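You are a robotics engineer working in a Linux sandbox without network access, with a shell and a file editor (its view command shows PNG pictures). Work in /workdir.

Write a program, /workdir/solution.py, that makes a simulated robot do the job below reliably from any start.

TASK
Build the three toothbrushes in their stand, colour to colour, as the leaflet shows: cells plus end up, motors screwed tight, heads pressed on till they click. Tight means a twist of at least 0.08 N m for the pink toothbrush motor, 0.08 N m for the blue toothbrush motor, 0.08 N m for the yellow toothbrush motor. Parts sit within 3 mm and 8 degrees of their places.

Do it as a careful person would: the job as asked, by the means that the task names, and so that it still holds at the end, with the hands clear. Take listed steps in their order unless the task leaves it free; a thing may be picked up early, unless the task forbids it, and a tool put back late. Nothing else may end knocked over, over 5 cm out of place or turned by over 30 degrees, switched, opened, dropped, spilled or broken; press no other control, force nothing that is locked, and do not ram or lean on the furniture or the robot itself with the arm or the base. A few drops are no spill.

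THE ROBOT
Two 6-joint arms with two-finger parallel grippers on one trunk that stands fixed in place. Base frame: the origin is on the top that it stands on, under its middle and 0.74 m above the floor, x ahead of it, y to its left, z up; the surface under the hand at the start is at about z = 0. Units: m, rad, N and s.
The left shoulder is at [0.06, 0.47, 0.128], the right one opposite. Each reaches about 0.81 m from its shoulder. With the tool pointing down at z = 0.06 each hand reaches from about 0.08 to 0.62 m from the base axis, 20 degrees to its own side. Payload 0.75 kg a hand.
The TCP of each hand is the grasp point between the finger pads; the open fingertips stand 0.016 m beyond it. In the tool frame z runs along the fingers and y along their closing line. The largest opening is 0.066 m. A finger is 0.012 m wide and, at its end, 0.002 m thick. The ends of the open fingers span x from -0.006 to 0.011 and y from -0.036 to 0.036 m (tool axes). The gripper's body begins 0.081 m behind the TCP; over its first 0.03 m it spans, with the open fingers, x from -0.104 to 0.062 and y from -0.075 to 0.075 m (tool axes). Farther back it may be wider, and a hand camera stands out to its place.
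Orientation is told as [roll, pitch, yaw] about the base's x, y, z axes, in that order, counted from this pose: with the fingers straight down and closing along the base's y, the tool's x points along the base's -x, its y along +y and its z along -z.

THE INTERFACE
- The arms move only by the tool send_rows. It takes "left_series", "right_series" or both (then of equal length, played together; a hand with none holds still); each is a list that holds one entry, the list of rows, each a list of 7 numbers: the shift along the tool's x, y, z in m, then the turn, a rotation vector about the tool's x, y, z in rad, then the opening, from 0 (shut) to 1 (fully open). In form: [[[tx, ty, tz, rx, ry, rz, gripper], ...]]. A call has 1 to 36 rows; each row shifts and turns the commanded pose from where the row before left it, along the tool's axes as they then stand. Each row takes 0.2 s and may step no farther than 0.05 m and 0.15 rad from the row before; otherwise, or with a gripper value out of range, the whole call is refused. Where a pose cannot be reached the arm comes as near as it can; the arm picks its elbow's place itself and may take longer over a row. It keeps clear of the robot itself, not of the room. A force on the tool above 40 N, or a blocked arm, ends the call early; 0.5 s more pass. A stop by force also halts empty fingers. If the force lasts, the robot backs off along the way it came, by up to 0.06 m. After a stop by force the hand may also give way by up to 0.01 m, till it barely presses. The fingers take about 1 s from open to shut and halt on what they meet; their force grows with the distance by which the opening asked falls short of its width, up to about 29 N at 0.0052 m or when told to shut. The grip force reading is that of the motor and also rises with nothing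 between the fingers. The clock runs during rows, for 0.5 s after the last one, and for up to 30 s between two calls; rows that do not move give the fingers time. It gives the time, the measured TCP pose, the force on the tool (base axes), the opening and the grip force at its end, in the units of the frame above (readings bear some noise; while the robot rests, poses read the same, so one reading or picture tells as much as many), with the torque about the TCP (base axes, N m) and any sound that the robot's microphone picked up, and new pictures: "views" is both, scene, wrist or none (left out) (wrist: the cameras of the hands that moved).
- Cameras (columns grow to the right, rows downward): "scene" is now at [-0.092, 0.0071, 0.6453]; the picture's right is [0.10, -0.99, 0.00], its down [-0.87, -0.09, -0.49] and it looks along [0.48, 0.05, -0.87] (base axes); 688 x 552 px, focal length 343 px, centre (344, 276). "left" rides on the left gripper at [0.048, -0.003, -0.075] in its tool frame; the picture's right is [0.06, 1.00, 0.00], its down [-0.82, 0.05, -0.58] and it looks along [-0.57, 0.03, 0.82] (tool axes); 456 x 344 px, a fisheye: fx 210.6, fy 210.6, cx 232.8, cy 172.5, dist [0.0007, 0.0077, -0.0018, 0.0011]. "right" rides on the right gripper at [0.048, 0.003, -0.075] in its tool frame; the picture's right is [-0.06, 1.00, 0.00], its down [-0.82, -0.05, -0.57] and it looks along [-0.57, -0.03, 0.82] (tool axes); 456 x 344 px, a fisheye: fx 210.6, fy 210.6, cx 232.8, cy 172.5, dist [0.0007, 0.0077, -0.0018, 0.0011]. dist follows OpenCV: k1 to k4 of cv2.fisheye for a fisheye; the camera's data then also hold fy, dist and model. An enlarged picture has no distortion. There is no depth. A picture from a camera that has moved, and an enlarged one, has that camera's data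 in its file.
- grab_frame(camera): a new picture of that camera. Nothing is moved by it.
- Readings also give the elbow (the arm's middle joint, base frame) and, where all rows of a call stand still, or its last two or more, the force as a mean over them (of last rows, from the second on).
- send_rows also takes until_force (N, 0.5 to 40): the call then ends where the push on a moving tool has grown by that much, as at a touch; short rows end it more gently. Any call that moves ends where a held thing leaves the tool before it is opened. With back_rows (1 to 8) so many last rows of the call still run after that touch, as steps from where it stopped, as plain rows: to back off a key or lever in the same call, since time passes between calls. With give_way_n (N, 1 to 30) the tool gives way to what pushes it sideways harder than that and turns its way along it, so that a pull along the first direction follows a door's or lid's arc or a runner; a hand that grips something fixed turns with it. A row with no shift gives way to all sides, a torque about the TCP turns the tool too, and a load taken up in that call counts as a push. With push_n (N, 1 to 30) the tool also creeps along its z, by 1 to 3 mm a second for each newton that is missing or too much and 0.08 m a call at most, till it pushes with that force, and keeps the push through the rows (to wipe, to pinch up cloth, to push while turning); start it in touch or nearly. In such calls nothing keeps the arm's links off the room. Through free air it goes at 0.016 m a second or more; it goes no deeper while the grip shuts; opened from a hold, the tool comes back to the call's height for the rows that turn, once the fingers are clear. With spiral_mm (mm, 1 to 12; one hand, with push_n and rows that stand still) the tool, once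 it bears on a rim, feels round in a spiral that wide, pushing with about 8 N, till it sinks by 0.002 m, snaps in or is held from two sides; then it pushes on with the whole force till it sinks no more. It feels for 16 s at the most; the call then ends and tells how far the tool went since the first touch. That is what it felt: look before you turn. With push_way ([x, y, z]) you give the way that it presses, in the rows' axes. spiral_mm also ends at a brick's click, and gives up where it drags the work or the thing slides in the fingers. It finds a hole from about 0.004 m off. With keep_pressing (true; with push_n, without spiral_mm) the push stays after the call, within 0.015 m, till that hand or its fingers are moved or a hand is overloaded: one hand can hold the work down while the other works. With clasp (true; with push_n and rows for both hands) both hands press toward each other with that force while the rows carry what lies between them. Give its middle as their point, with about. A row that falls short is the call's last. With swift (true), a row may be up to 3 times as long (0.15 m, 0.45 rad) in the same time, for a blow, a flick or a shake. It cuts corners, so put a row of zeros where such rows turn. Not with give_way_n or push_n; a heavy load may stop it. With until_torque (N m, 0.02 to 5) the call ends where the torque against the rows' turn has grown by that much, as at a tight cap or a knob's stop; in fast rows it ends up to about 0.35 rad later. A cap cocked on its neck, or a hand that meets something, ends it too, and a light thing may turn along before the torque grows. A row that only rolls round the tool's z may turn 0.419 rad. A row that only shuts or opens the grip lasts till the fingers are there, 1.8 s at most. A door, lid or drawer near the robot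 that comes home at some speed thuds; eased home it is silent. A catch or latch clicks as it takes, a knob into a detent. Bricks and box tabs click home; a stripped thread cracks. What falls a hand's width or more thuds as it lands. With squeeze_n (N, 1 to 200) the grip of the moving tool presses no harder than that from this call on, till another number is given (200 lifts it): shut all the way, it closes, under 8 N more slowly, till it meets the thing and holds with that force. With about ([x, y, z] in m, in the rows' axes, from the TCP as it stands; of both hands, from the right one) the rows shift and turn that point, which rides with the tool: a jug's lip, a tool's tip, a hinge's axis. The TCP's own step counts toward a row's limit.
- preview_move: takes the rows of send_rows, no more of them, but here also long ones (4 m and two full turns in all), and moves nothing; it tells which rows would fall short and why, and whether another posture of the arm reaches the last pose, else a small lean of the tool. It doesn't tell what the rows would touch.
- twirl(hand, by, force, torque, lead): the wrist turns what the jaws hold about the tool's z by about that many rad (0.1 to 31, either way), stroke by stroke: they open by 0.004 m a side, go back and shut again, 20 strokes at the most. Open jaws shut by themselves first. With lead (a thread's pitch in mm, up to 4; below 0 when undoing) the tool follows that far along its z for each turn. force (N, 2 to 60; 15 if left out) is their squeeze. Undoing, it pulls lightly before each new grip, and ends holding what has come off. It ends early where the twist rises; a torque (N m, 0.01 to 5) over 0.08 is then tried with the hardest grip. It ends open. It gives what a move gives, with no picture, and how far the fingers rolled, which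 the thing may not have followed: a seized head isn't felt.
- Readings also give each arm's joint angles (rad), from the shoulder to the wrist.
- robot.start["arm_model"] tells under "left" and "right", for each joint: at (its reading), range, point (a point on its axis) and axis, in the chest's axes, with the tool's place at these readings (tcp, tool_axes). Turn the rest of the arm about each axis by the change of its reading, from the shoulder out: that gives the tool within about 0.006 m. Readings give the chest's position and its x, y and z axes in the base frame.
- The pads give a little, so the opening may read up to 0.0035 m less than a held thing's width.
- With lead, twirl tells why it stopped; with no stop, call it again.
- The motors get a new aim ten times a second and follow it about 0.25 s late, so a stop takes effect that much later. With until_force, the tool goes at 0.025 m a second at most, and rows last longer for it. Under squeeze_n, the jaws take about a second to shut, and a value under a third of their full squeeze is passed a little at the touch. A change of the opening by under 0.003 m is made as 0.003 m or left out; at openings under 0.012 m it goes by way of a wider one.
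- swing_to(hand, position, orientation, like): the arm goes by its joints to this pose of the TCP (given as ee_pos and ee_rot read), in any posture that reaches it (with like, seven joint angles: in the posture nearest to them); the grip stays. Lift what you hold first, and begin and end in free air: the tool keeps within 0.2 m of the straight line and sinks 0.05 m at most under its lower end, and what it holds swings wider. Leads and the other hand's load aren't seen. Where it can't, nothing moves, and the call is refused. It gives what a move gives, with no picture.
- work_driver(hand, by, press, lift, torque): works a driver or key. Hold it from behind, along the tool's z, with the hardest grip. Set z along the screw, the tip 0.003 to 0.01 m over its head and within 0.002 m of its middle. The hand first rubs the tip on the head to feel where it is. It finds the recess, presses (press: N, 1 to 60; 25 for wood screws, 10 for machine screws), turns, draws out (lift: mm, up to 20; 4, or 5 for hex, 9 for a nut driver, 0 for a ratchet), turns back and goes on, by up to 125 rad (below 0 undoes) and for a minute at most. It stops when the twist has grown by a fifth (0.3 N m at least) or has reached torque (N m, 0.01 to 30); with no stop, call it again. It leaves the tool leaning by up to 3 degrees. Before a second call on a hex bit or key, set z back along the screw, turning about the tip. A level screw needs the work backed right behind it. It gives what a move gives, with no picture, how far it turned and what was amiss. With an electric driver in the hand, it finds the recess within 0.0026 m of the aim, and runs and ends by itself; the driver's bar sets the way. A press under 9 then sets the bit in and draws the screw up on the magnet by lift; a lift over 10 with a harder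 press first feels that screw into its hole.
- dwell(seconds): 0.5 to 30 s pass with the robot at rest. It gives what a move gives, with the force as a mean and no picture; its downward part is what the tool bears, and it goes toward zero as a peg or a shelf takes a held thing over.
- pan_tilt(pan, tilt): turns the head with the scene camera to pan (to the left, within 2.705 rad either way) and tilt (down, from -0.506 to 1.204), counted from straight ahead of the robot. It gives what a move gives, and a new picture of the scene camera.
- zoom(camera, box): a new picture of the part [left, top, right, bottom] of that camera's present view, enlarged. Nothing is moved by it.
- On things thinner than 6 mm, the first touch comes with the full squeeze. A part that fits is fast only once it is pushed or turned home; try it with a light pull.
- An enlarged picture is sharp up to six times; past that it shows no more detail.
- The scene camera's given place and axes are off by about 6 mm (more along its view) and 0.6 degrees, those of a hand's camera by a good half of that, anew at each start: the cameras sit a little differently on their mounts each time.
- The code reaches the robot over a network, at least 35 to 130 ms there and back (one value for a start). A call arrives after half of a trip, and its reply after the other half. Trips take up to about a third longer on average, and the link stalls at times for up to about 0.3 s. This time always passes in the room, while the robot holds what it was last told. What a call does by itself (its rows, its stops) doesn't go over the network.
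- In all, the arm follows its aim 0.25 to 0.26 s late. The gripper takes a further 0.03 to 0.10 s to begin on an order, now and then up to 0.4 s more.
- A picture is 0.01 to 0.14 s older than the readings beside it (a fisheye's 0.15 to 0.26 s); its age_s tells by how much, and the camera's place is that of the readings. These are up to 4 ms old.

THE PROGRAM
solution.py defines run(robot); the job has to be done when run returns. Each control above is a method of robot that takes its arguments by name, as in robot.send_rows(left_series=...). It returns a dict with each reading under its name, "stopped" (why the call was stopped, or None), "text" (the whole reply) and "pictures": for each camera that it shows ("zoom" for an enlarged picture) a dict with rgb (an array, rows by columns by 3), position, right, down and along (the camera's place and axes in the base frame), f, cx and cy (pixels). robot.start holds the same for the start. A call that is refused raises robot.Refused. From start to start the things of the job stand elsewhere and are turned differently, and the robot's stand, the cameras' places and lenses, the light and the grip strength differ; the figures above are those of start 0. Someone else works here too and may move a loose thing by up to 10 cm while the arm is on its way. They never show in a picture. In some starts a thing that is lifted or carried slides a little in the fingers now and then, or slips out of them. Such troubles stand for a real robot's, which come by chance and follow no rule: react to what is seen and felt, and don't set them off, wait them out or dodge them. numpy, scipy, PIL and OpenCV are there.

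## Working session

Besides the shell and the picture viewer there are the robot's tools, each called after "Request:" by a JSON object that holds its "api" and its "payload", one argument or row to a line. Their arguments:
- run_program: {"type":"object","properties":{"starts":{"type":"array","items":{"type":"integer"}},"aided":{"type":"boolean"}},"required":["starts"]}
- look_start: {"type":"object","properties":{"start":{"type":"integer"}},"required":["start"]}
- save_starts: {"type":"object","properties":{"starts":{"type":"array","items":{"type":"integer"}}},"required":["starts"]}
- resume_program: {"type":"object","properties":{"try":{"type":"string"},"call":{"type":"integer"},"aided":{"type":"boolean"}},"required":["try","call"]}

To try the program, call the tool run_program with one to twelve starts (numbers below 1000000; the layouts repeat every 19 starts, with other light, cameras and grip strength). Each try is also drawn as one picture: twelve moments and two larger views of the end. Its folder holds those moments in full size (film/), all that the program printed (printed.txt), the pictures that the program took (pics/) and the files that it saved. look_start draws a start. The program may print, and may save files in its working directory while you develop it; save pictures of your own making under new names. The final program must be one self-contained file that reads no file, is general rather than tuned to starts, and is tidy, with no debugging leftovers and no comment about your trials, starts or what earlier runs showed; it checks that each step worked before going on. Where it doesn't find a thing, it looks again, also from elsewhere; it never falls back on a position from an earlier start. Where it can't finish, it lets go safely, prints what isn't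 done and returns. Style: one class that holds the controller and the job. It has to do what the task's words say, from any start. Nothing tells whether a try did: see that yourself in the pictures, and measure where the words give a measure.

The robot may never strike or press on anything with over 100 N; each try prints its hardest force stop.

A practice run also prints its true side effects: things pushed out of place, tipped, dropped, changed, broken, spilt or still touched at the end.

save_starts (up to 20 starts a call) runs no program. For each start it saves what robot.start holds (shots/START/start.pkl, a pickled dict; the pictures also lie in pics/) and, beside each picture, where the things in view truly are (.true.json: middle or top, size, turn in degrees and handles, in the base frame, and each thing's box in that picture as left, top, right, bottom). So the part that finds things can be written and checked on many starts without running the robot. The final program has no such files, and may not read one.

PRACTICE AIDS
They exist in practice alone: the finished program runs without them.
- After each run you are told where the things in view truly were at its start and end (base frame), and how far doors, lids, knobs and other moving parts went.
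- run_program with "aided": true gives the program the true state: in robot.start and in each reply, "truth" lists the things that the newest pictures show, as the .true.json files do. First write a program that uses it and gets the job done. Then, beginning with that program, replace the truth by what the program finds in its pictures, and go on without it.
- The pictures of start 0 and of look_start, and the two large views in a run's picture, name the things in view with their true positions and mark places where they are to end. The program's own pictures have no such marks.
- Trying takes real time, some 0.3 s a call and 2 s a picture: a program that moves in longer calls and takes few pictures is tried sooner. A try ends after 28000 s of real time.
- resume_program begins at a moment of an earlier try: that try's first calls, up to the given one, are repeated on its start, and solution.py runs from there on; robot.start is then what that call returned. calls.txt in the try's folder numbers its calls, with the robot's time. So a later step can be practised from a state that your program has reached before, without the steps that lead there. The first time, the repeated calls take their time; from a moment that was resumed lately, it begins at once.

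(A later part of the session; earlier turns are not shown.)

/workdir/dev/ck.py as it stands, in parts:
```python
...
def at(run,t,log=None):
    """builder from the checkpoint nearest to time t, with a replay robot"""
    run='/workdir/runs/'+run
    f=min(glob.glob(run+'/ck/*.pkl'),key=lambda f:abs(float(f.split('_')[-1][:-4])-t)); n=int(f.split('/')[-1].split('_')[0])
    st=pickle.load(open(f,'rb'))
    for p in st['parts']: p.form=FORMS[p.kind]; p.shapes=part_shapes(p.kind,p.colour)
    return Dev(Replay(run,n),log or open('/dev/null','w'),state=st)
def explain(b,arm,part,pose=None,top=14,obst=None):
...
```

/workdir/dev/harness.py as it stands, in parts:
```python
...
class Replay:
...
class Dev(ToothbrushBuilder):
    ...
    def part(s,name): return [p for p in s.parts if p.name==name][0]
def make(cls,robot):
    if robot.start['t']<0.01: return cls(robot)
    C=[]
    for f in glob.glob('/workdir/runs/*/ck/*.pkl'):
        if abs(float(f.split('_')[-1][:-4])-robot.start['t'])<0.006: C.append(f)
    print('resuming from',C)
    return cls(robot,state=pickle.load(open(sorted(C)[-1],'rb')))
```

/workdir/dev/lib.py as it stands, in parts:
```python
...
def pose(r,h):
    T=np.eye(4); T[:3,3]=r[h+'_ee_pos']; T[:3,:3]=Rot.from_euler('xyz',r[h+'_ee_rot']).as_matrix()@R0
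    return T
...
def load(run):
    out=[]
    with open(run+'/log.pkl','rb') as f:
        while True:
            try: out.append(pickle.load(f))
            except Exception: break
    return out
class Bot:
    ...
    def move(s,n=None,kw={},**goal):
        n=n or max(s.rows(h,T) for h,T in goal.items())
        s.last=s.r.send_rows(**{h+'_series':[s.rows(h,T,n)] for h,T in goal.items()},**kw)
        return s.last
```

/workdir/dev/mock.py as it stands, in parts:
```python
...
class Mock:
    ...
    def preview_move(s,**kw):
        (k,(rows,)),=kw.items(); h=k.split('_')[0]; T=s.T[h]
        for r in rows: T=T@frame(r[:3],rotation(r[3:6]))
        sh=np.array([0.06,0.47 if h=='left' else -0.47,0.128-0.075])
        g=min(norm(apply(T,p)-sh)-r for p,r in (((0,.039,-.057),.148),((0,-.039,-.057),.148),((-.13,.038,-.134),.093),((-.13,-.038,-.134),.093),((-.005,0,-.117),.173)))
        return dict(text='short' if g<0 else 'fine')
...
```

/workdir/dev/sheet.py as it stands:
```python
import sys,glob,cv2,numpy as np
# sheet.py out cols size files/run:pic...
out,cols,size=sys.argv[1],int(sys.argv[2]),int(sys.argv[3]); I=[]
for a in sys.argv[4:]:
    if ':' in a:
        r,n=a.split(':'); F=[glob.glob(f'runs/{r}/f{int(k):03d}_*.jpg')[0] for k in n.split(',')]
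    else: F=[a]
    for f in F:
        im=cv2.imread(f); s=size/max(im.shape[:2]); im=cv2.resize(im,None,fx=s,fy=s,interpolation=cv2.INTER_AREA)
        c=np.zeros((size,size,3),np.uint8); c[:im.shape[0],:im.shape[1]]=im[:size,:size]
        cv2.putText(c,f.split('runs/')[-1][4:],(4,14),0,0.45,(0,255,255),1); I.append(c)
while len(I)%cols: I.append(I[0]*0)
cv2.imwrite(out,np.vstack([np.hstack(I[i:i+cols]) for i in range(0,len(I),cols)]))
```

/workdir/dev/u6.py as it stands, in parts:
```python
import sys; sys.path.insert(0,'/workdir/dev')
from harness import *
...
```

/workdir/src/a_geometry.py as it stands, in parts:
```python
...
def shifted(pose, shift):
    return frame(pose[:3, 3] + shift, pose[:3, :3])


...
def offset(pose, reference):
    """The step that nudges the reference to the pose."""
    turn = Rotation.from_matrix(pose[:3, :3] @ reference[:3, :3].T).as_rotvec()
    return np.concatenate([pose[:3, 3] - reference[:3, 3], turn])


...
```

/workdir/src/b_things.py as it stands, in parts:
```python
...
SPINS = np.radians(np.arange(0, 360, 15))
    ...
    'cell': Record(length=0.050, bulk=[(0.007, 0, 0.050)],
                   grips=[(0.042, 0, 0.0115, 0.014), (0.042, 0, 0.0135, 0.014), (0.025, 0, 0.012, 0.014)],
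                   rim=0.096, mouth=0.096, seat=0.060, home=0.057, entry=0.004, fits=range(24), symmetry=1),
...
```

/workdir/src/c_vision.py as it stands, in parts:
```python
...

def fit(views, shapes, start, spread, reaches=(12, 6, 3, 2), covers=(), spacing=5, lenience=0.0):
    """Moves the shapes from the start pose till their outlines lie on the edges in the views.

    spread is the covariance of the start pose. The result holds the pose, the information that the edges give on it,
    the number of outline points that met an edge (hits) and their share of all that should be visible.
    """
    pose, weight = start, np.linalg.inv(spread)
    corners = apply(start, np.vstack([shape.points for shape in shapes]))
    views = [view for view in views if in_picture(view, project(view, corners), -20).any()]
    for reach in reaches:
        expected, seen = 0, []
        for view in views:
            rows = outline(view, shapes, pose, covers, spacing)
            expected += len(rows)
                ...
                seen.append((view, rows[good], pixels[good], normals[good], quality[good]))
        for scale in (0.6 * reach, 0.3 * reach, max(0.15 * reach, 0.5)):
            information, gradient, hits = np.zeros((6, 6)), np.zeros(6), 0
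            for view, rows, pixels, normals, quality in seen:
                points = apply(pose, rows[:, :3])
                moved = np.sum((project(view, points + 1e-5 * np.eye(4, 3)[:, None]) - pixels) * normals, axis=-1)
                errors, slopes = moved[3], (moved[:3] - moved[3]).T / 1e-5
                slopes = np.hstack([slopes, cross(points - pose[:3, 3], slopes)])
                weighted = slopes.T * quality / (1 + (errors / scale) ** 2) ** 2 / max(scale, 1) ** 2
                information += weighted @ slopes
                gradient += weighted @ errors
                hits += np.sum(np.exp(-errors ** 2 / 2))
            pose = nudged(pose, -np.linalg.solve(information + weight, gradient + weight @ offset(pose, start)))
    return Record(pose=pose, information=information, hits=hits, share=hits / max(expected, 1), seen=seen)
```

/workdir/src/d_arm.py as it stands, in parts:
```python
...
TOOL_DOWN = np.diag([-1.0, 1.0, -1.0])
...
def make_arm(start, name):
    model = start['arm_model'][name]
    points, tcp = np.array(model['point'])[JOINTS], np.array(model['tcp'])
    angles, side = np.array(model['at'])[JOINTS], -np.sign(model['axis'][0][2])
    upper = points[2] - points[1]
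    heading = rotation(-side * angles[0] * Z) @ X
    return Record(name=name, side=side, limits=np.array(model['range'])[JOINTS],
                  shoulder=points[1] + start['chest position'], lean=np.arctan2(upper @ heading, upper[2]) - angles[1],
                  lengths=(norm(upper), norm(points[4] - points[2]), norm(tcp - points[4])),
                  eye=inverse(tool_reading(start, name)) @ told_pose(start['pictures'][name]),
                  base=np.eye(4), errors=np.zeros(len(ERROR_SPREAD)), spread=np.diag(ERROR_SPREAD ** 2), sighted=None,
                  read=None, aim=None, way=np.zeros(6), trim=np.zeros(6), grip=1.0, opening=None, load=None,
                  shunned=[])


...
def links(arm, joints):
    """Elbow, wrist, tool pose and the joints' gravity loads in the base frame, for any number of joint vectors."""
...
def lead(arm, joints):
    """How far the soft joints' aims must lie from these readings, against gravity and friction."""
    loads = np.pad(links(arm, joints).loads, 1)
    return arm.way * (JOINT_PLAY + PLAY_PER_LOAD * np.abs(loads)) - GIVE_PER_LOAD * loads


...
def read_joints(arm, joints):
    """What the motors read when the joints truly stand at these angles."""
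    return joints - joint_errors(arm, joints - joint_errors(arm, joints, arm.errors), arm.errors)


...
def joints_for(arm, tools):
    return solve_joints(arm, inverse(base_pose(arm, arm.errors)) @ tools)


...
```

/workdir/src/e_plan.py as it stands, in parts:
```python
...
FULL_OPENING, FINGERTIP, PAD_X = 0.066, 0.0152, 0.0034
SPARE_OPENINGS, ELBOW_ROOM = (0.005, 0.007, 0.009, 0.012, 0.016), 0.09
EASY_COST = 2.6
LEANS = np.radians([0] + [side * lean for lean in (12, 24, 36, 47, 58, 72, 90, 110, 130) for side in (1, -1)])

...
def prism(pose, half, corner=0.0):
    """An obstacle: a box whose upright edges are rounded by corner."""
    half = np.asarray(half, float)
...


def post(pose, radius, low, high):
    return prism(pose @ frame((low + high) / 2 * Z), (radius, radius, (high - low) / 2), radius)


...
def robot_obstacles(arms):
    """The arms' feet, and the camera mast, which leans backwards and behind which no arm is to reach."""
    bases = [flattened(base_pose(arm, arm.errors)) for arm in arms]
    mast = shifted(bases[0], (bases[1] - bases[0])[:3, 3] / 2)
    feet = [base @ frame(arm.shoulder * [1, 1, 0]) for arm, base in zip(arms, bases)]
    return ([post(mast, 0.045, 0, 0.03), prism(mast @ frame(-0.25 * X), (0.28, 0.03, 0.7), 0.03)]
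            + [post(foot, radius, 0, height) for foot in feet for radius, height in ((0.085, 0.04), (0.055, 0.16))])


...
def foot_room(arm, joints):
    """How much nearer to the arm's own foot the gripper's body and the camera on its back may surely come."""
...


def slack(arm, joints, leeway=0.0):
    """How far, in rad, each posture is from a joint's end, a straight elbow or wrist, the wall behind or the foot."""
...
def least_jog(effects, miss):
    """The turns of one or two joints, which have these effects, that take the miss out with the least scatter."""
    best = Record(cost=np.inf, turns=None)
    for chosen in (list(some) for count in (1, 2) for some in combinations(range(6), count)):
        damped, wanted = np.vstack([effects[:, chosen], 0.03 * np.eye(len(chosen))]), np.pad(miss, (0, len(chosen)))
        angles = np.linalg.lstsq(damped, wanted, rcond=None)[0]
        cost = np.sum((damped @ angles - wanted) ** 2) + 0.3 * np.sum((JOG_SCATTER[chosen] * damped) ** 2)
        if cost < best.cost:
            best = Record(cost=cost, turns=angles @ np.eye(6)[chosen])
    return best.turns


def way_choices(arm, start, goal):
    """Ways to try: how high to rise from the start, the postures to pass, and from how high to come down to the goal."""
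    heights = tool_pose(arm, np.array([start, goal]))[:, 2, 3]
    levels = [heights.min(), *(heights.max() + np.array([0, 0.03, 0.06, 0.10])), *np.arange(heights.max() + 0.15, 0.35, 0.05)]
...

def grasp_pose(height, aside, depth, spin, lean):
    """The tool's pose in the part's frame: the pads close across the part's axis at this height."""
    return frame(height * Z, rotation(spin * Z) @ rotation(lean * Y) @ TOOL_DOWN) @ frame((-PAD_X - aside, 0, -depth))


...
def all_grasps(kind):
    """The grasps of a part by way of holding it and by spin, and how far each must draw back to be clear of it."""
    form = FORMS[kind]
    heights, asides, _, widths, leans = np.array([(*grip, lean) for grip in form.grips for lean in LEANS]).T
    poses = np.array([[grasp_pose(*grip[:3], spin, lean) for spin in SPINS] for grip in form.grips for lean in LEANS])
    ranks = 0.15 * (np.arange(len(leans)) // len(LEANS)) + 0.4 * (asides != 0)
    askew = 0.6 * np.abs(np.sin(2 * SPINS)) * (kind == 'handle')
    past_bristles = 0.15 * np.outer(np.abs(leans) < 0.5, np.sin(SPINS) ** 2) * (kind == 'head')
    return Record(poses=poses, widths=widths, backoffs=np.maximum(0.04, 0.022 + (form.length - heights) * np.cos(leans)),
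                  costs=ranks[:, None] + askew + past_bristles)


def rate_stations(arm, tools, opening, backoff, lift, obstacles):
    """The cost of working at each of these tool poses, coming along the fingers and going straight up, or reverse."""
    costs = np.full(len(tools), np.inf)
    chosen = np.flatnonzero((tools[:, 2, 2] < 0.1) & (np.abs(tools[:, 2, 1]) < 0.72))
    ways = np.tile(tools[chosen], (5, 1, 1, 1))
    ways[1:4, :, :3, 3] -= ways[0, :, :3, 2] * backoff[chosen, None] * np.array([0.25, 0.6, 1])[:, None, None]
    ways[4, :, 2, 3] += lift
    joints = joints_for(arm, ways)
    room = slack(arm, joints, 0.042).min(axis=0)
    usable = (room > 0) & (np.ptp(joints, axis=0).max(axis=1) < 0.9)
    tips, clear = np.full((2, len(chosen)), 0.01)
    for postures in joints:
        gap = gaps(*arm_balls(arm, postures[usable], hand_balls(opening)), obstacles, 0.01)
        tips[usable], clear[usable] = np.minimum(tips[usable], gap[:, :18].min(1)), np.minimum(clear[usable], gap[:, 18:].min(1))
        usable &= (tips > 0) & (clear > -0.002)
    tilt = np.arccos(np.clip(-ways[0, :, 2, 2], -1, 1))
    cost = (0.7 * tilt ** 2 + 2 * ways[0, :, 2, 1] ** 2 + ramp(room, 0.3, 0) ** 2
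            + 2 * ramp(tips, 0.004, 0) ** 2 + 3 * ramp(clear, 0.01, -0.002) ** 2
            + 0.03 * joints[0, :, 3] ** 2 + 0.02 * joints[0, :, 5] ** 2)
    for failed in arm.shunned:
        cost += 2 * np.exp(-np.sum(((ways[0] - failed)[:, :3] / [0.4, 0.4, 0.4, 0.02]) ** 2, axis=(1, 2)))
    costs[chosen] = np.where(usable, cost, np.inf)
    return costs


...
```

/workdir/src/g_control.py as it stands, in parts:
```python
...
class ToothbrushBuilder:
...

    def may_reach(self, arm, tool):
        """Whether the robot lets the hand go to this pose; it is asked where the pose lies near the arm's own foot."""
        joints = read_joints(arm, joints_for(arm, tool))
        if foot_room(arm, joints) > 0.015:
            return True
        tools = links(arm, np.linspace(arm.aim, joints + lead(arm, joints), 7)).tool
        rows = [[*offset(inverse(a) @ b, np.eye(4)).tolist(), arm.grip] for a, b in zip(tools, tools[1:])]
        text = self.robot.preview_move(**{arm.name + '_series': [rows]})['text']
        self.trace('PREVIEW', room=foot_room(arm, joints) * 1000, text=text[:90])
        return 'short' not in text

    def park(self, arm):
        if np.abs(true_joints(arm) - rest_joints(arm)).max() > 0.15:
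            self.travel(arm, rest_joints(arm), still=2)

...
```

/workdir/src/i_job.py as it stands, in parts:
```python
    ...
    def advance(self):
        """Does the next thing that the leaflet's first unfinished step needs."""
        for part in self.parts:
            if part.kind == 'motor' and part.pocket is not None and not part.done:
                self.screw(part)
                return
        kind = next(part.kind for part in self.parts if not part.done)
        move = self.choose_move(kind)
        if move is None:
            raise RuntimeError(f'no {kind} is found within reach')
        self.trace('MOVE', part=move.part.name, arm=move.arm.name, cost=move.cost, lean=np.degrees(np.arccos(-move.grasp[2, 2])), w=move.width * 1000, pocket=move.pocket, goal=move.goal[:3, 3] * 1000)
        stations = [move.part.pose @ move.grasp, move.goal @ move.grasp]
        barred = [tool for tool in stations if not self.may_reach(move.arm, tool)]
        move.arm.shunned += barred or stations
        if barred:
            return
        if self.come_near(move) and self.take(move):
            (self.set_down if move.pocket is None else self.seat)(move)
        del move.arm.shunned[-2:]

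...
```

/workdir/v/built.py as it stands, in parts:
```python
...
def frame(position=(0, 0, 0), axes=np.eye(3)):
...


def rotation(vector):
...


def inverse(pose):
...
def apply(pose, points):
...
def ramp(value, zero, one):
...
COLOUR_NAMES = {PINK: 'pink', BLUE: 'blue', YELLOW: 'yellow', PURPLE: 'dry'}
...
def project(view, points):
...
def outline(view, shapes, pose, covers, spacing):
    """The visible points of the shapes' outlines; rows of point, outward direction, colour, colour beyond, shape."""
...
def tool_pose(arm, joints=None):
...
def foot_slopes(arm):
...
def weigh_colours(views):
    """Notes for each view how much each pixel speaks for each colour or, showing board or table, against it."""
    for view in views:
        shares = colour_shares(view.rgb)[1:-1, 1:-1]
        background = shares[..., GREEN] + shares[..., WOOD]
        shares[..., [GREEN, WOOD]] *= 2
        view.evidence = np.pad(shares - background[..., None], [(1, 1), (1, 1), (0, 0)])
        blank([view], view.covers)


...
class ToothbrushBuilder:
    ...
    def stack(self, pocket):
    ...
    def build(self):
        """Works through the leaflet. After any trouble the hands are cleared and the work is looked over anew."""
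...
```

View /workdir/v/a.png

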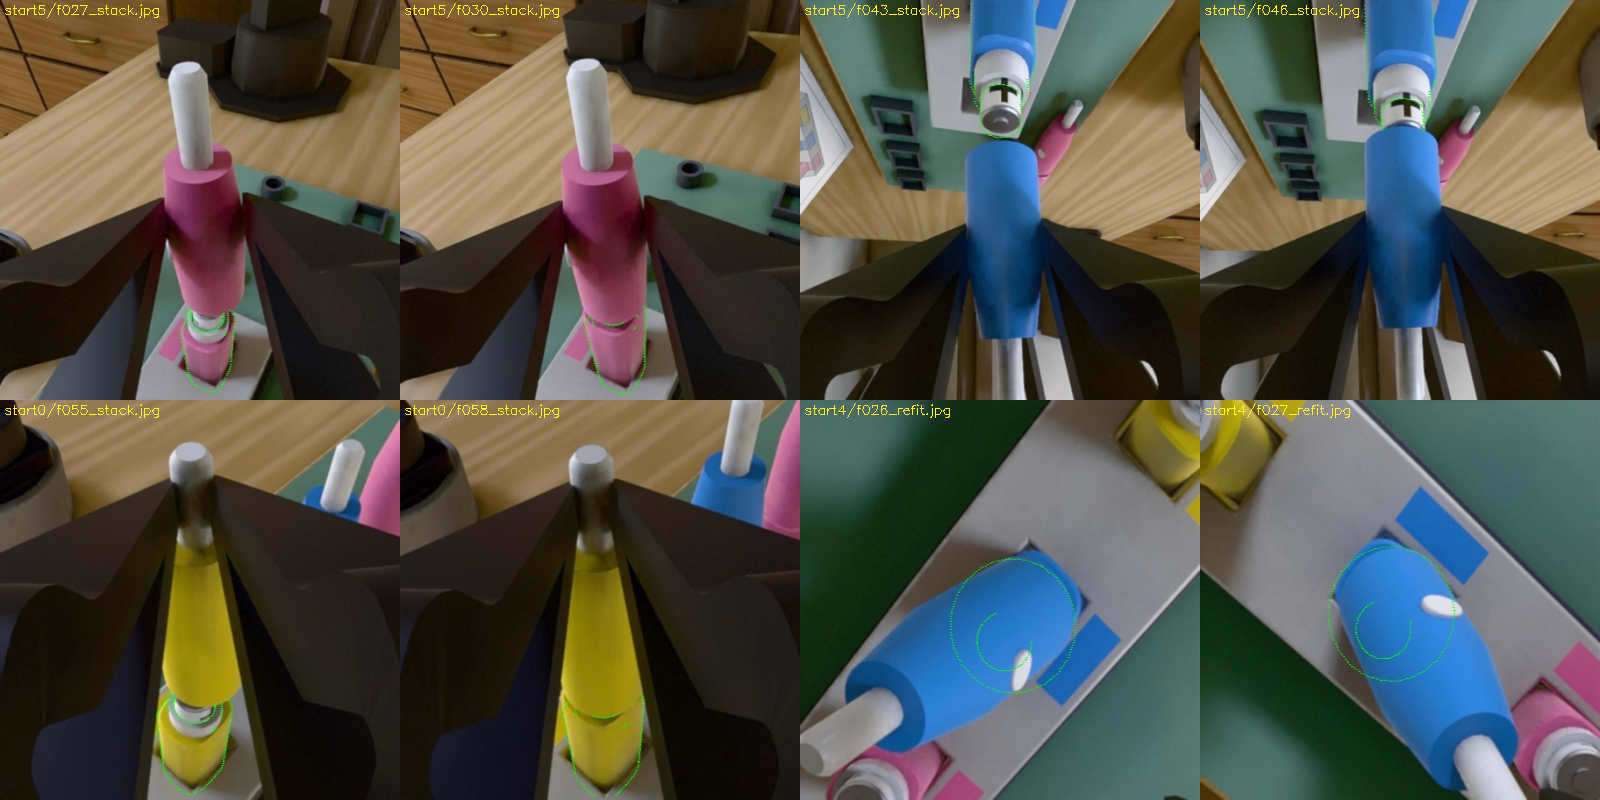

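```bash
cd /workdir && for k in 1 11 12 13 6 17; do grep "refit part=\(dry cell\|.* ring\)" runs/027_start$k/trace.txt | sed -E 's/ +/ /g' | awk -v k=$k '{print k, $0}' | grep -E "tilt=(8|9|7|10)[0-9. ]" | cut -c1-190 | head -5; done
```

```text
1  220.9 #179 refit part=dry cell hits=113 share=0.558 d=[ 1.9 0.5 -4.4 0.7 -30.4 13. ] mid=[-123.3 36.6 1.7] spin=1.67 tilt=92 true=[-125. 36. 7.]y-89.0t90 pic=17
1  316.6 #217 refit part=dry cell hits=100 share=0.514 d=[-0.6 -0.8 0.5 5.6 0.2 2.3] mid=[-18.4 309. 7.6] spin=-89.5 tilt=91 true=[-18. 310. 7.]y1.0t90 pic=18
1  369.6 #253 refit part=dry cell hits=112 share=0.551 d=[ 2.3 0.6 -4.6 0.9 -33.3 8. ] mid=[-123. 36.9 2. ] spin=3.02 tilt=90.7 true=[-125. 36. 7.]y-89.0t90 pic=19
1  456.6 #302 refit part=dry cell hits=114 share=0.549 d=[ 2.7 0.3 -4.3 0.8 -28.2 4.5] mid=[-122.6 36.7 2.3] spin=3.94 tilt=90.4 true=[-125. 36. 7.]y-89.0t90 pic=20
1  521.2 #343 refit part=dry cell hits=112 share=0.551 d=[ 2.9 0.1 -3.9 1. -35.3 9.5] mid=[-122.4 36.4 2.4] spin=2.9 tilt=90.9 true=[-125. 36. 7.]y-89.0t90 pic=21
11  46.5 #38 refit part=dry cell hits=157 share=0.751 d=[ 0.6 -0.7 -3.3 0.1 -0. 2.3] mid=[-123.2 -12.5 3.2] spin=-177 tilt=88.7 true=[-124. -12. 7.]y-83.0t90 pic=1
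11  316.0 #250 refit part=dry cell hits=159 share=0.734 d=[ 1.6 1.7 -2.3 6.1 -54.6 -7.3] mid=[-122.3 -9.9 3.2] spin=16 tilt=90.8 true=[-124. -12. 7.]y-83.0t90 pic=22
11  368.2 #287 refit part=dry cell hits=159 share=0.731 d=[ 1.7 1.9 -2.4 5.6 -49.8 -6.4] mid=[-122.1 -9.7 3.3] spin=16.2 tilt=90.7 true=[-124. -12. 7.]y-83.0t90 pic=23
11  420.1 #324 refit part=dry cell hits=159 share=0.73 d=[ 1.7 2.1 -2.6 6.2 -55.2 -9.3] mid=[-122.2 -9.5 2.9] spin=17.1 tilt=90.8 true=[-124. -12. 7.]y-83.0t90 pic=24
12  237.6 #197 refit part=dry cell hits=132 share=0.599 d=[-0.2 0.2 -2.8 22.6 -0.1 2.3] mid=[-37. 308.5 5.3] spin=89.9 tilt=89.3 true=[-37. 309. 7.]y0.0t90 pic=21
12  256.6 #215 refit part=dry cell hits=136 share=0.574 d=[-0.8 -0.1 -3.8 32.5 32.5 11.4] mid=[-160.9 199.6 2. ] spin=135 tilt=92.6 true=[-161. 199. 7.]y-134.0t90 pic=24
12  310.1 #252 refit part=dry cell hits=87.3 share=0.452 d=[ 0.9 -0.8 0.3 -8.6 -8.8 0.4] mid=[-160. 198.6 8. ] spin=-44.2 tilt=89.2 true=[-161. 199. 7.]y-134.0t90 pic=25
13  151.7 #126 refit part=dry cell hits=58.5 share=0.357 d=[ 1.6 0.3 1.4 0.2 5.9 -8.7] mid=[-120. 236.1 8.6] spin=177 tilt=89.6 true=[-122. 236. 7.]y87.0t90 pic=11
13  204.7 #163 refit part=dry cell hits=68.7 share=0.369 d=[ 3. 1.6 -0.1 0.9 18.6 1.5] mid=[-118.5 237.3 8.3] spin=177 tilt=88.9 true=[-122. 236. 7.]y87.0t90 pic=12
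13  315.4 #255 refit part=dry cell hits=72.3 share=0.393 d=[ 2.1 0.1 -0.8 1.6 31.3 3. ] mid=[-119.2 235.8 7.9] spin=176 tilt=88.9 true=[-122. 236. 7.]y87.0t90 pic=21
13  366.1 #292 refit part=dry cell hits=109 share=0.595 d=[ 4.9 1. -5.3 -2.2 -44.4 6.7] mid=[-116.5 236.6 1.5] spin=-2.66 tilt=92.5 true=[-122. 236. 7.]y87.0t90 pic=22
6  53.5 #39 refit part=pink ring hits=86.5 share=0.94 d=[ 0.6 1. -3.5 1.4 6. 60.1] mid=[-108.3 16.3 6.8] spin=170 tilt=89.5 true=[-109. 16. 8.]y-98.0t90 pic=1
6 1026.1 #531 refit part=pink ring hits=49.1 share=0.353 d=[ 0.6 0.1 -1.7 -4.5 -27.7 63.1] mid=[-108. 15.8 7.8] spin=-4.77 tilt=89.6 true=[-109. 16. 8.]y-98.0t90 pic=62
6 1074.8 #567 refit part=pink ring hits=46.4 share=0.334 d=[ -0.5 0.8 -0.5 -5.7 -33.4 88. ] mid=[-109.1 15.8 8.4] spin=-2.74 tilt=90.5 true=[-109. 16. 8.]y-98.0t90 pic=63
6 1123.3 #603 refit part=pink ring hits=54.3 share=0.393 d=[-0.2 0.7 -2.5 0.1 0.5 -4.8] mid=[-109.1 16.2 7.3] spin=175 tilt=89.9 true=[-109. 16. 8.]y-98.0t90 pic=64
```

```bash
cd /workdir && df -h . | tail -1; diff -r src v/src_bak_0840 && echo same; cat > dev/core.py <<'EOF'
"""dev access to the pieces in src/"""
import glob,sys,os
sys.path.insert(0,'/workdir/dev')
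_dir=os.environ.get('SRC','/workdir/src')
_src=''.join(open(f).read() for f in sorted(glob.glob(_dir+'/[a-z]_*.py')))
_built='/workdir/v/built.py' if _dir=='/workdir/src' else _dir+'/built.py'
open(_built,'w').write(_src)
exec(compile(_src,_built,'exec'))
np.set_printoptions(precision=2,suppress=True,linewidth=200)
def drawfit(view,shapes,pose,scale=2,im=None,covers=(),colour=(0,255,0),spacing=2):
    if im is None: im=cv2.resize((np.clip(view.rgb,0,1)**0.8*255).astype(np.uint8)[...,::-1],None,fx=scale,fy=scale,interpolation=cv2.INTER_CUBIC).copy()
    rows=outline(view,shapes,pose,covers,spacing)
    for p in (project(view,apply(pose,rows[:,:3]))+0.5)*scale: 
        x,y=int(p[0]),int(p[1])
        if 0<=x<im.shape[1] and 0<=y<im.shape[0]: im[y,x]=colour; im[y,max(x-1,0)]=colour
    return im
def pics(run):
    from lib import load
    L=load(run); fs=sorted(glob.glob(run+'/pics/*.png')); nums=sorted({f.split('/')[-1][:3] for f in fs if '_' in f})
    E=[e for e in L if e[3]['pictures']]
    return L,[(e,{c:f'{run}/pics/{n}_{c}.png' for c in e[3]['pictures']}) for e,n in zip(E,nums)]
EOF
cat > dev/collect.py <<'EOF'
"""replay a run with the code it was made with (SRC=...) and keep the inputs of all part fits"""
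import sys; sys.path.insert(0,'/workdir/dev')
from harness import *
import copy
run=sys.argv[1]; OUT=[]
def pack(v):
    d=dict(v.__dict__); d['rgb']=cv2.imencode('.png',np.clip(v.rgb*200,0,255).round().astype(np.uint8))[1]; d.pop('evidence',0); return copy.deepcopy(d)
class C(Dev):
    def trace(s,*a,**k): pass
    def keep(s,what,views,part,**kw):
        C_=[t for t in s.truth if t['name'].endswith(part.kind) and (part.kind=='cell' or t['name'].startswith(COLOUR_NAMES[part.colour]))]
        tr=[dict(mid=apply(inverse(s.B),t['centre']),yaw=t['yaw'],tilt=t['tilt']) for t in C_] if hasattr(s,'B') else []
        OUT.append(dict(what=what,t=s.t,view=pack(views[-1]),index=[p is part for p in s.parts].index(True),truth=tr,
            parts=[(p.kind,p.colour,None if p.pose is None else p.pose.copy(),p.pocket) for p in s.parts],caller=sys._getframe(2).f_code.co_name,**kw))
    def refit(s,part,views,spread,least=0.45):
        s.keep('refit',views,part); return super().refit(part,views,spread,least)
    def fit_stack(s,views,pocket,lift=0.0):
        A=[a for a in s.arms if a.load]
        s.keep('stack',views,s.stack(pocket)[-1],pocket=pocket,lift=lift,held=A and A[0].load.part.kind,foot=A and foot_slopes(A[0])[0]); return super().fit_stack(views,pocket,lift)
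    def measure_load(s,arm,views):
        s.keep('load',views,arm.load.part,tool=tool_pose(arm),held=arm.load.pose.copy()); return super().measure_load(arm,views)
    def advance(s):
        if s.t>1900 or s.__dict__.get('nt',0)>3: raise EOFError('dev cap')
        super().advance()
    def clear_hands(s):
        s.nt=s.__dict__.get('nt',0)+1; super().clear_hands()
b=C(Replay('/workdir/runs/'+run),open('/dev/null','w'))
try: b.build()
except EOFError as e: print(run,'end',e)
print(run,b.t,len(OUT))
os.makedirs('/workdir/v/fits',exist_ok=True); pickle.dump(OUT,open(f'/workdir/v/fits/{run}.pkl','wb'))
EOF
export OMP_NUM_THREADS=1; (ls runs | grep ^027 | SRC=/workdir/v/src_bak_0840 xargs -P2 -n1 python3 dev/collect.py > v/collect.log 2>&1 &); sleep 1; python3 dev/sheet.py v/a.png 4 400 027_start11:22 027_start1:17,18 027_start12:24,25 027_start13:11,22 027_start6:62
```

```text
/dev/vda        252G  4.1G   78G   5% /
same
```

View /workdir/v/a.png

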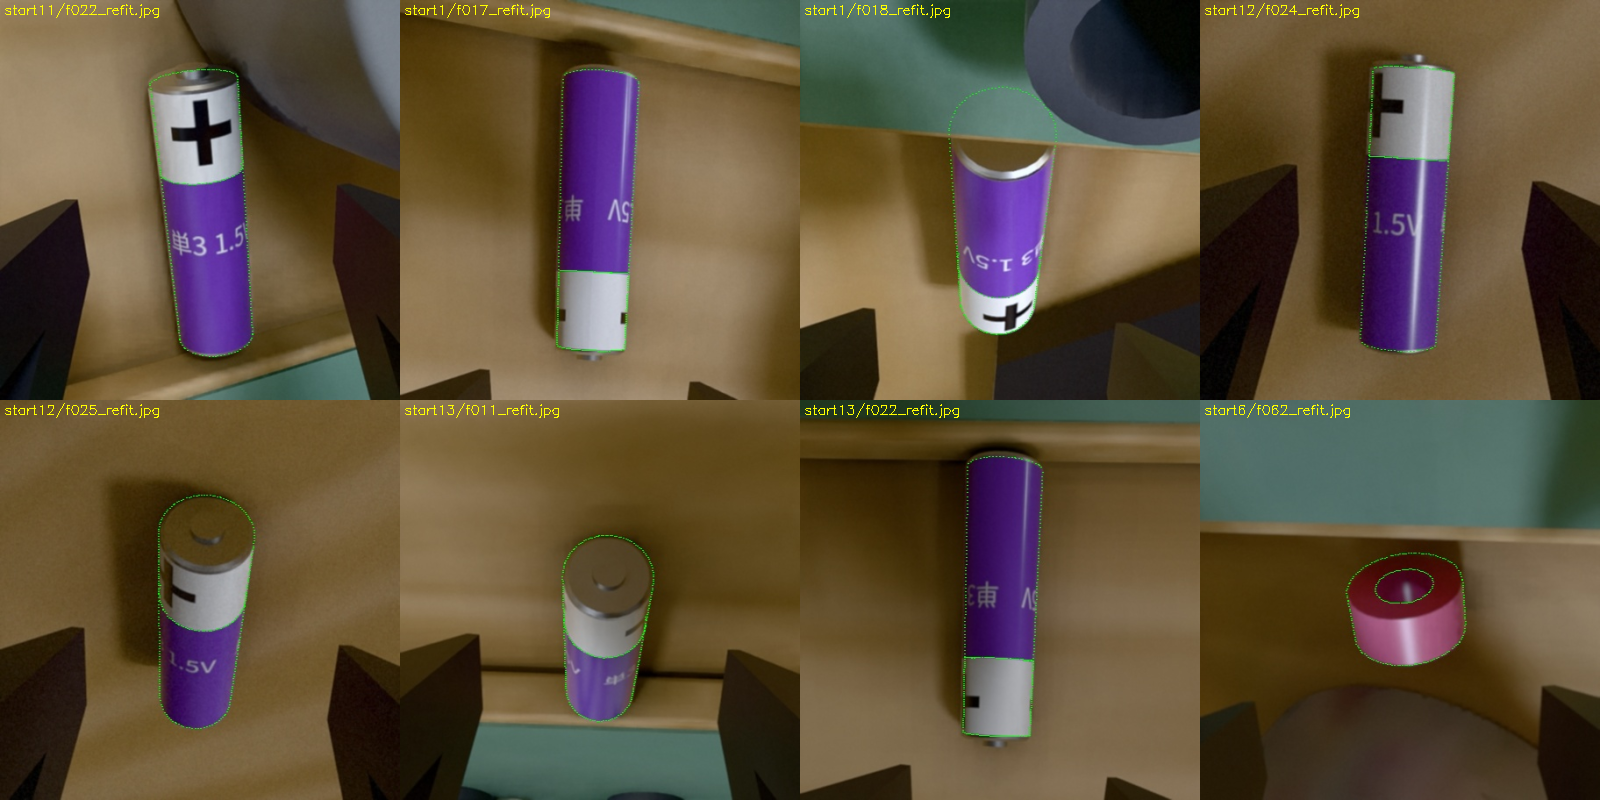

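```bash
cd /workdir && python3 - <<'EOF'
import re
def sub(path,a,b,n=1):
    s=open(path).read(); assert s.count(a)>=1,(path,a); assert n==0 or s.count(a)==n,(path,a,s.count(a)); open(path,'w').write(s.replace(a,b))
E='src/e_plan.py'
sub(E,'''    return ([post(mast, 0.045, 0, 0.03), prism(mast @ frame(-0.25 * X), (0.28, 0.03, 0.7), 0.03)]
            + [post(foot, radius, 0, height) for foot in feet for radius, height in ((0.085, 0.04), (0.055, 0.16))])''',
'''    return ([prism(mast @ frame(-0.25 * X), (0.272, 0.022, 0.7), 0.022)]
            + [post(mast, radius, 0, height) for radius, height in ((0.045, 0.035), (0.039, 0.06), (0.032, 0.10))]
            + [post(foot, radius, 0, height) for foot in feet for radius, height in ((0.085, 0.04), (0.055, 0.16))])''')
sub(E,'''LEANS = np.radians([0] + [side * lean for lean in (12, 24, 36, 47, 58, 72, 90, 110, 130) for side in (1, -1)])''',
'''LEANS = np.radians([0] + [side * lean for lean in (12, 24, 36, 47, 58, 72, 90, 105, 120, 135) for side in (1, -1)])''')
sub(E,'''def grasp_pose(height, aside, depth, spin, lean):
    """The tool's pose in the part's frame: the pads close across the part's axis at this height."""
    return frame(height * Z, rotation(spin * Z) @ rotation(lean * Y) @ TOOL_DOWN) @ frame((-PAD_X - aside, 0, -depth))
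''','''def grasp_pose(height, aside, depth, lean, roll, spin):
    """The tool's pose in the part's frame: unless it is rolled, the pads close across the part's axis at this height."""
    axes = rotation(spin * Z) @ rotation(lean * Y) @ TOOL_DOWN @ rotation(roll * Z)
    return frame(height * Z, axes) @ frame((-PAD_X - aside, 0, -depth))
''')
sub(E,'''    heights, asides, _, widths, leans = np.array([(*grip, lean) for grip in form.grips for lean in LEANS]).T
    poses = np.array([[grasp_pose(*grip[:3], spin, lean) for spin in SPINS] for grip in form.grips for lean in LEANS])
    ranks = 0.15 * (np.arange(len(leans)) // len(LEANS)) + 0.4 * (asides != 0)
''','''    ways = [(0.15 * rank + 0.4 * (aside != 0), width, height, aside, depth, lean, 0)
            for rank, (height, aside, depth, width) in enumerate(form.grips) for lean in LEANS]
    if kind == 'ring':
        ways += [(0, form.length, form.length / 2, 0, 0.0135, np.pi / 2, roll) for roll in (np.pi / 2, -np.pi / 2)]
    ranks, widths, heights, _, _, leans, _ = np.array(ways).T
    poses = np.array([[grasp_pose(*way[2:], spin) for spin in SPINS] for way in ways])
''')
sub(E,'''    room = slack(arm, joints, 0.042).min(axis=0)
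    usable = (room > 0) & (np.ptp(joints, axis=0).max(axis=1) < 0.9)
''','''    room, near_foot = slack(arm, joints, FOOT_LEEWAY).min(axis=0), foot_room(arm, joints).min(axis=0)
    usable = (room > 0) & (np.ptp(joints, axis=0).max(axis=1) < 0.9)
    for barred, too_near in arm.barred:
        usable &= (near_foot > too_near + 0.003) | (likeness(ways[0], barred, 0.8, 0.08) < 0.3)
''')
sub(E,'''ramp(room, 0.3, 0) ** 2
''','''ramp(room, 0.3, 0) ** 2 + 1.5 * ramp(near_foot, 0.005, -FOOT_LEEWAY)
''')
sub(E,'''        cost += 2 * np.exp(-np.sum(((ways[0] - failed)[:, :3] / [0.4, 0.4, 0.4, 0.02]) ** 2, axis=(1, 2)))
''','''        cost += 2 * likeness(ways[0], failed, 0.4, 0.02)
''')
sub(E,'''def rate_stations(''','''def likeness(poses, pose, turn, shift):
    """1 for the poses that equal the pose, falling towards 0 for those that differ by more than this turn and shift."""
    return np.exp(-np.sum(((poses - pose)[:, :3] / [turn, turn, turn, shift]) ** 2, axis=(1, 2)))


def rate_stations(''')
sub(E,'''SPARE_OPENINGS, ELBOW_ROOM = (0.005, 0.007, 0.009, 0.012, 0.016), 0.09''','''SPARE_OPENINGS, ELBOW_ROOM, FOOT_LEEWAY = (0.005, 0.007, 0.009, 0.012, 0.016), 0.09, 0.042''')
sub(E,'''    return best




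def plan_aside''','''    return best


def plan_aside''')
sub('src/d_arm.py','''shunned=[])''','''shunned=[], barred=[])''')
sub('src/b_things.py','''grips=[(0.042, 0, 0.0115, 0.014), (0.042, 0, 0.0135, 0.014), (0.025, 0, 0.012, 0.014)],''','''grips=[(0.042, 0, 0.0115, 0.014), (0.042, 0, 0.0135, 0.014), (0.025, 0, 0.012, 0.014),
                          (0.033, 0, 0.013, 0.014), (0.012, 0, 0.013, 0.014)],''')
EOF
grep -n "PREVIEW" runs/027_start1/trace.txt | head -30 | cut -c1-200; grep -h PREVIEW runs/0*/trace.txt | sed -E 's/.*text=//; s/[0-9.]+/N/g' | sort | uniq -c; python3 - <<'EOF'
import sys; sys.path.insert(0,'/workdir/dev')
from lib import load
L=load('/workdir/runs/027_start1')
P=[e for e in L if e[1]=='preview_move']
for e in P[:3]+P[-3:]: print(e[3]['text'][:600]); print({k:v for k,v in e[3].items() if k not in ('text','truth') and not k.startswith(('left','right','chest'))})
EOF
```

```text
153: 222.1 #181 PREVIEW room=-32.6 text=left hand would fall short: row 6 (row 6: the arm would meet the robot's body; short by 0.
156: 227.4 #183 PREVIEW room=-33.1 text=left hand would fall short: row 6 (row 6: the arm would meet the robot's body; short by 0.
159: 232.8 #185 PREVIEW room=-28 text=left hand would fall short: row 6 (row 6: the arm would meet the robot's body; short by 0.
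162: 238.1 #187 PREVIEW room=-24.9 text=left hand would fall short: row 6 (row 6: the arm would meet the robot's body; short by 0.
165: 243.5 #189 PREVIEW room=-19.9 text=left hand would fall short: row 6 (row 6: the arm would meet the robot's body; short by 0.
168: 248.7 #191 PREVIEW room=-39.1 text=left hand would fall short: row 6 (row 6: the arm would meet the robot's body; short by 0.
171: 254.1 #193 PREVIEW room=-15.3 text=left hand would fall short: row 6 (row 6: the arm would meet the robot's body; short by 0.
174: 259.4 #195 PREVIEW room=-36.8 text=left hand would fall short: row 6 (row 6: the arm would meet the robot's body; short by 0.
177: 264.7 #197 PREVIEW room=-19.4 text=left hand would fall short: row 6 (row 6: the arm would meet the robot's body; short by 0.
178: 264.7 #198 PREVIEW room=3.98 text=every row is in reach
181: 269.9 #200 PREVIEW room=-32.6 text=left hand would fall short: row 6 (row 6: the arm would meet the robot's body; short by 0.
184: 274.7 #202 PREVIEW room=-33.1 text=left hand would fall short: row 6 (row 6: the arm would meet the robot's body; short by 0.
187: 279.6 #204 PREVIEW room=-39.1 text=left hand would fall short: row 6 (row 6: the arm would meet the robot's body; short by 0.
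190: 284.6 #206 PREVIEW room=-24.9 text=left hand would fall short: row 6 (row 6: the arm would meet the robot's body; short by 0.
193: 290.1 #208 PREVIEW room=-28 text=left hand would fall short: row 6 (row 6: the arm would meet the robot's body; short by 0.
196: 295.6 #210 PREVIEW room=-19.9 text=left hand would fall short: row 6 (row 6: the arm would meet the robot's body; short by 0.
199: 301.4 #212 PREVIEW room=-6.15 text=every row is in reach
200: 301.4 #213 PREVIEW room=5.28 text=every row is in reach
240: 370.9 #255 PREVIEW room=-37.1 text=left hand would fall short: row 6 (row 6: the arm would meet the robot's body; short by 0.
243: 376.0 #257 PREVIEW room=-39.5 text=left hand would fall short: row 6 (row 6: the arm would meet the robot's body; short by 0.
246: 381.0 #259 PREVIEW room=-33.1 text=left hand would fall short: row 6 (row 6: the arm would meet the robot's body; short by 0.
249: 386.3 #261 PREVIEW room=-33.6 text=left hand would fall short: row 6 (row 6: the arm would meet the robot's body; short by 0.
252: 391.6 #263 PREVIEW room=-19.8 text=left hand would fall short: row 6 (row 6: the arm would meet the robot's body; short by 0.
255: 396.8 #265 PREVIEW room=-28.4 text=left hand would fall short: row 6 (row 6: the arm would meet the robot's body; short by 0.
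294: 457.9 #304 PREVIEW room=-25.1 text=left hand would fall short: row 6 (row 6: the arm would meet the robot's body; short by 0.
297: 463.1 #306 PREVIEW room=-15.5 text=left hand would fall short: row 6 (row 6: the arm would meet the robot's body; short by 0.
     12 every row is in reach
     24 left hand would fall short: row N (row N: the arm would meet the robot's body; short by N
left hand would fall short: row 6 (row 6: the arm would meet the robot's body; short by 0.03 m and 0.175 rad; no clear posture reaches the last pose from here)
{'stopped': None, 'pictures': {}}
left hand would fall short: row 6 (row 6: the arm would meet the robot's body; short by 0.019 m and 0.314 rad; no clear posture reaches the last pose from here; it does with the tool turned by [0.192, 0.175, 0.052] rad about the base axes)
{'stopped': None, 'pictures': {}}
left hand would fall short: row 6 (row 6: the arm would meet the robot's body; short by 0.02 m and 0.175 rad; no clear posture reaches the last pose from here; it does with the tool turned by [0.0, 0.524, -0.017] rad about the base axes)
{'stopped': None, 'pictures': {}}
left hand would fall short: row 6 (row 6: the arm would meet the robot's body; short by 0.022 m and 0.175 rad; no clear posture reaches the last pose from here; it does with the tool turned by [0.0, 0.524, -0.017] rad about the base axes)
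{'stopped': None, 'pictures': {}}
left hand would fall short: row 6 (row 6: the arm would meet the robot's body; short by 0.022 m and 0.367 rad; no clear posture reaches the last pose from here)
{'stopped': None, 'pictures': {}}
left hand would fall short: row 6 (row 6: the arm would meet the robot's body; short by 0.019 m and 0.122 rad; no clear posture reaches the last pose from here)
{'stopped': None, 'pictures': {}}
```

```bash
cd /workdir && cat > dev/ed.py <<'EOF'
def sub(path,a,b,n=1):
    path='/workdir/src/'+path; s=open(path).read(); assert s.count(a)>=1,(path,a); assert n==0 or s.count(a)==n,(path,a,s.count(a)); open(path,'w').write(s.replace(a,b))
A,B,C,D,E,F,G,H,I='a_geometry.py b_things.py c_vision.py d_arm.py e_plan.py f_search.py g_control.py h_handling.py i_job.py'.split()
EOF
python3 - <<'EOF'
import sys; sys.path.insert(0,'dev')
from ed import *
s=open('src/'+G).read()
a=s[s.index('    def may_reach'):s.index('    def park')]
sub(G,a,'''    def may_reach(self, arm, tool, backoff):
        """Whether the robot lets the hand work at this pose; it is asked where the pose lies near the arm's own foot."""
        postures = joints_for(arm, np.array([tool, tool @ frame(-backoff * Z), shifted(tool, 0.03 * Z)]))
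        room = foot_room(arm, postures)
        if room.min() > 0.015:
            return True
        joints = read_joints(arm, postures[np.argmin(room)])
        tools = links(arm, np.linspace(arm.aim, joints + lead(arm, joints), 7)).tool
        rows = [[*offset(inverse(a) @ b, np.eye(4)).tolist(), arm.grip] for a, b in zip(tools, tools[1:])]
        barred = f'row {len(rows)}' in self.robot.preview_move(**{arm.name + '_series': [rows]})['text']
        self.trace('PREVIEW', room=room * 1000, barred=barred)
        arm.barred += [(tool, room.min())] * barred
        return not barred

''')
sub(I,'''        barred = [tool for tool in stations if not self.may_reach(move.arm, tool)]
        move.arm.shunned += barred or stations
        if barred:
            return
''','''        if not all(self.may_reach(move.arm, tool, move.backoff) for tool in stations):
            return
        move.arm.shunned += stations
''')
sub(C,'''def fit(views, shapes, start, spread, reaches=(12, 6, 3, 2), covers=(), spacing=5, lenience=0.0):''','''def fit(views, shapes, start, spread, reaches=(12, 6, 3, 2), covers=(), spacing=5, lenience=0.0, doubt=0.0):''')
sub(C,'''    spread is the covariance of the start pose. The result holds the pose, the information that the edges give on it,
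    the number of outline points that met an edge (hits) and their share of all that should be visible.
''','''    spread is the covariance of the start pose and doubt the error, in pixels, that all edges of a view may share.
    The result holds the pose, the information that the edges give on it, the number of outline points that met an
    edge (hits) and their share of all that should be visible.
''')
sub(C,'''                weighted = slopes.T * quality / (1 + (errors / scale) ** 2) ** 2 / max(scale, 1) ** 2
''','''                variance = max(scale, 1) ** 2 + doubt ** 2 * len(rows)
                weighted = slopes.T * quality / (1 + (errors / scale) ** 2) ** 2 / variance
''')
EOF
cat v/collect.log; ls v/fits
```

```text
Trouble: the yellow motor has slid too far in the fingers
Trouble: the yellow motor has slid too far in the fingers
Trouble: the yellow motor has slid too far in the fingers
Trouble: the yellow ring does not go in
027_start0 end dev cap
027_start0 2013.8 158
027_start0.pkl
```

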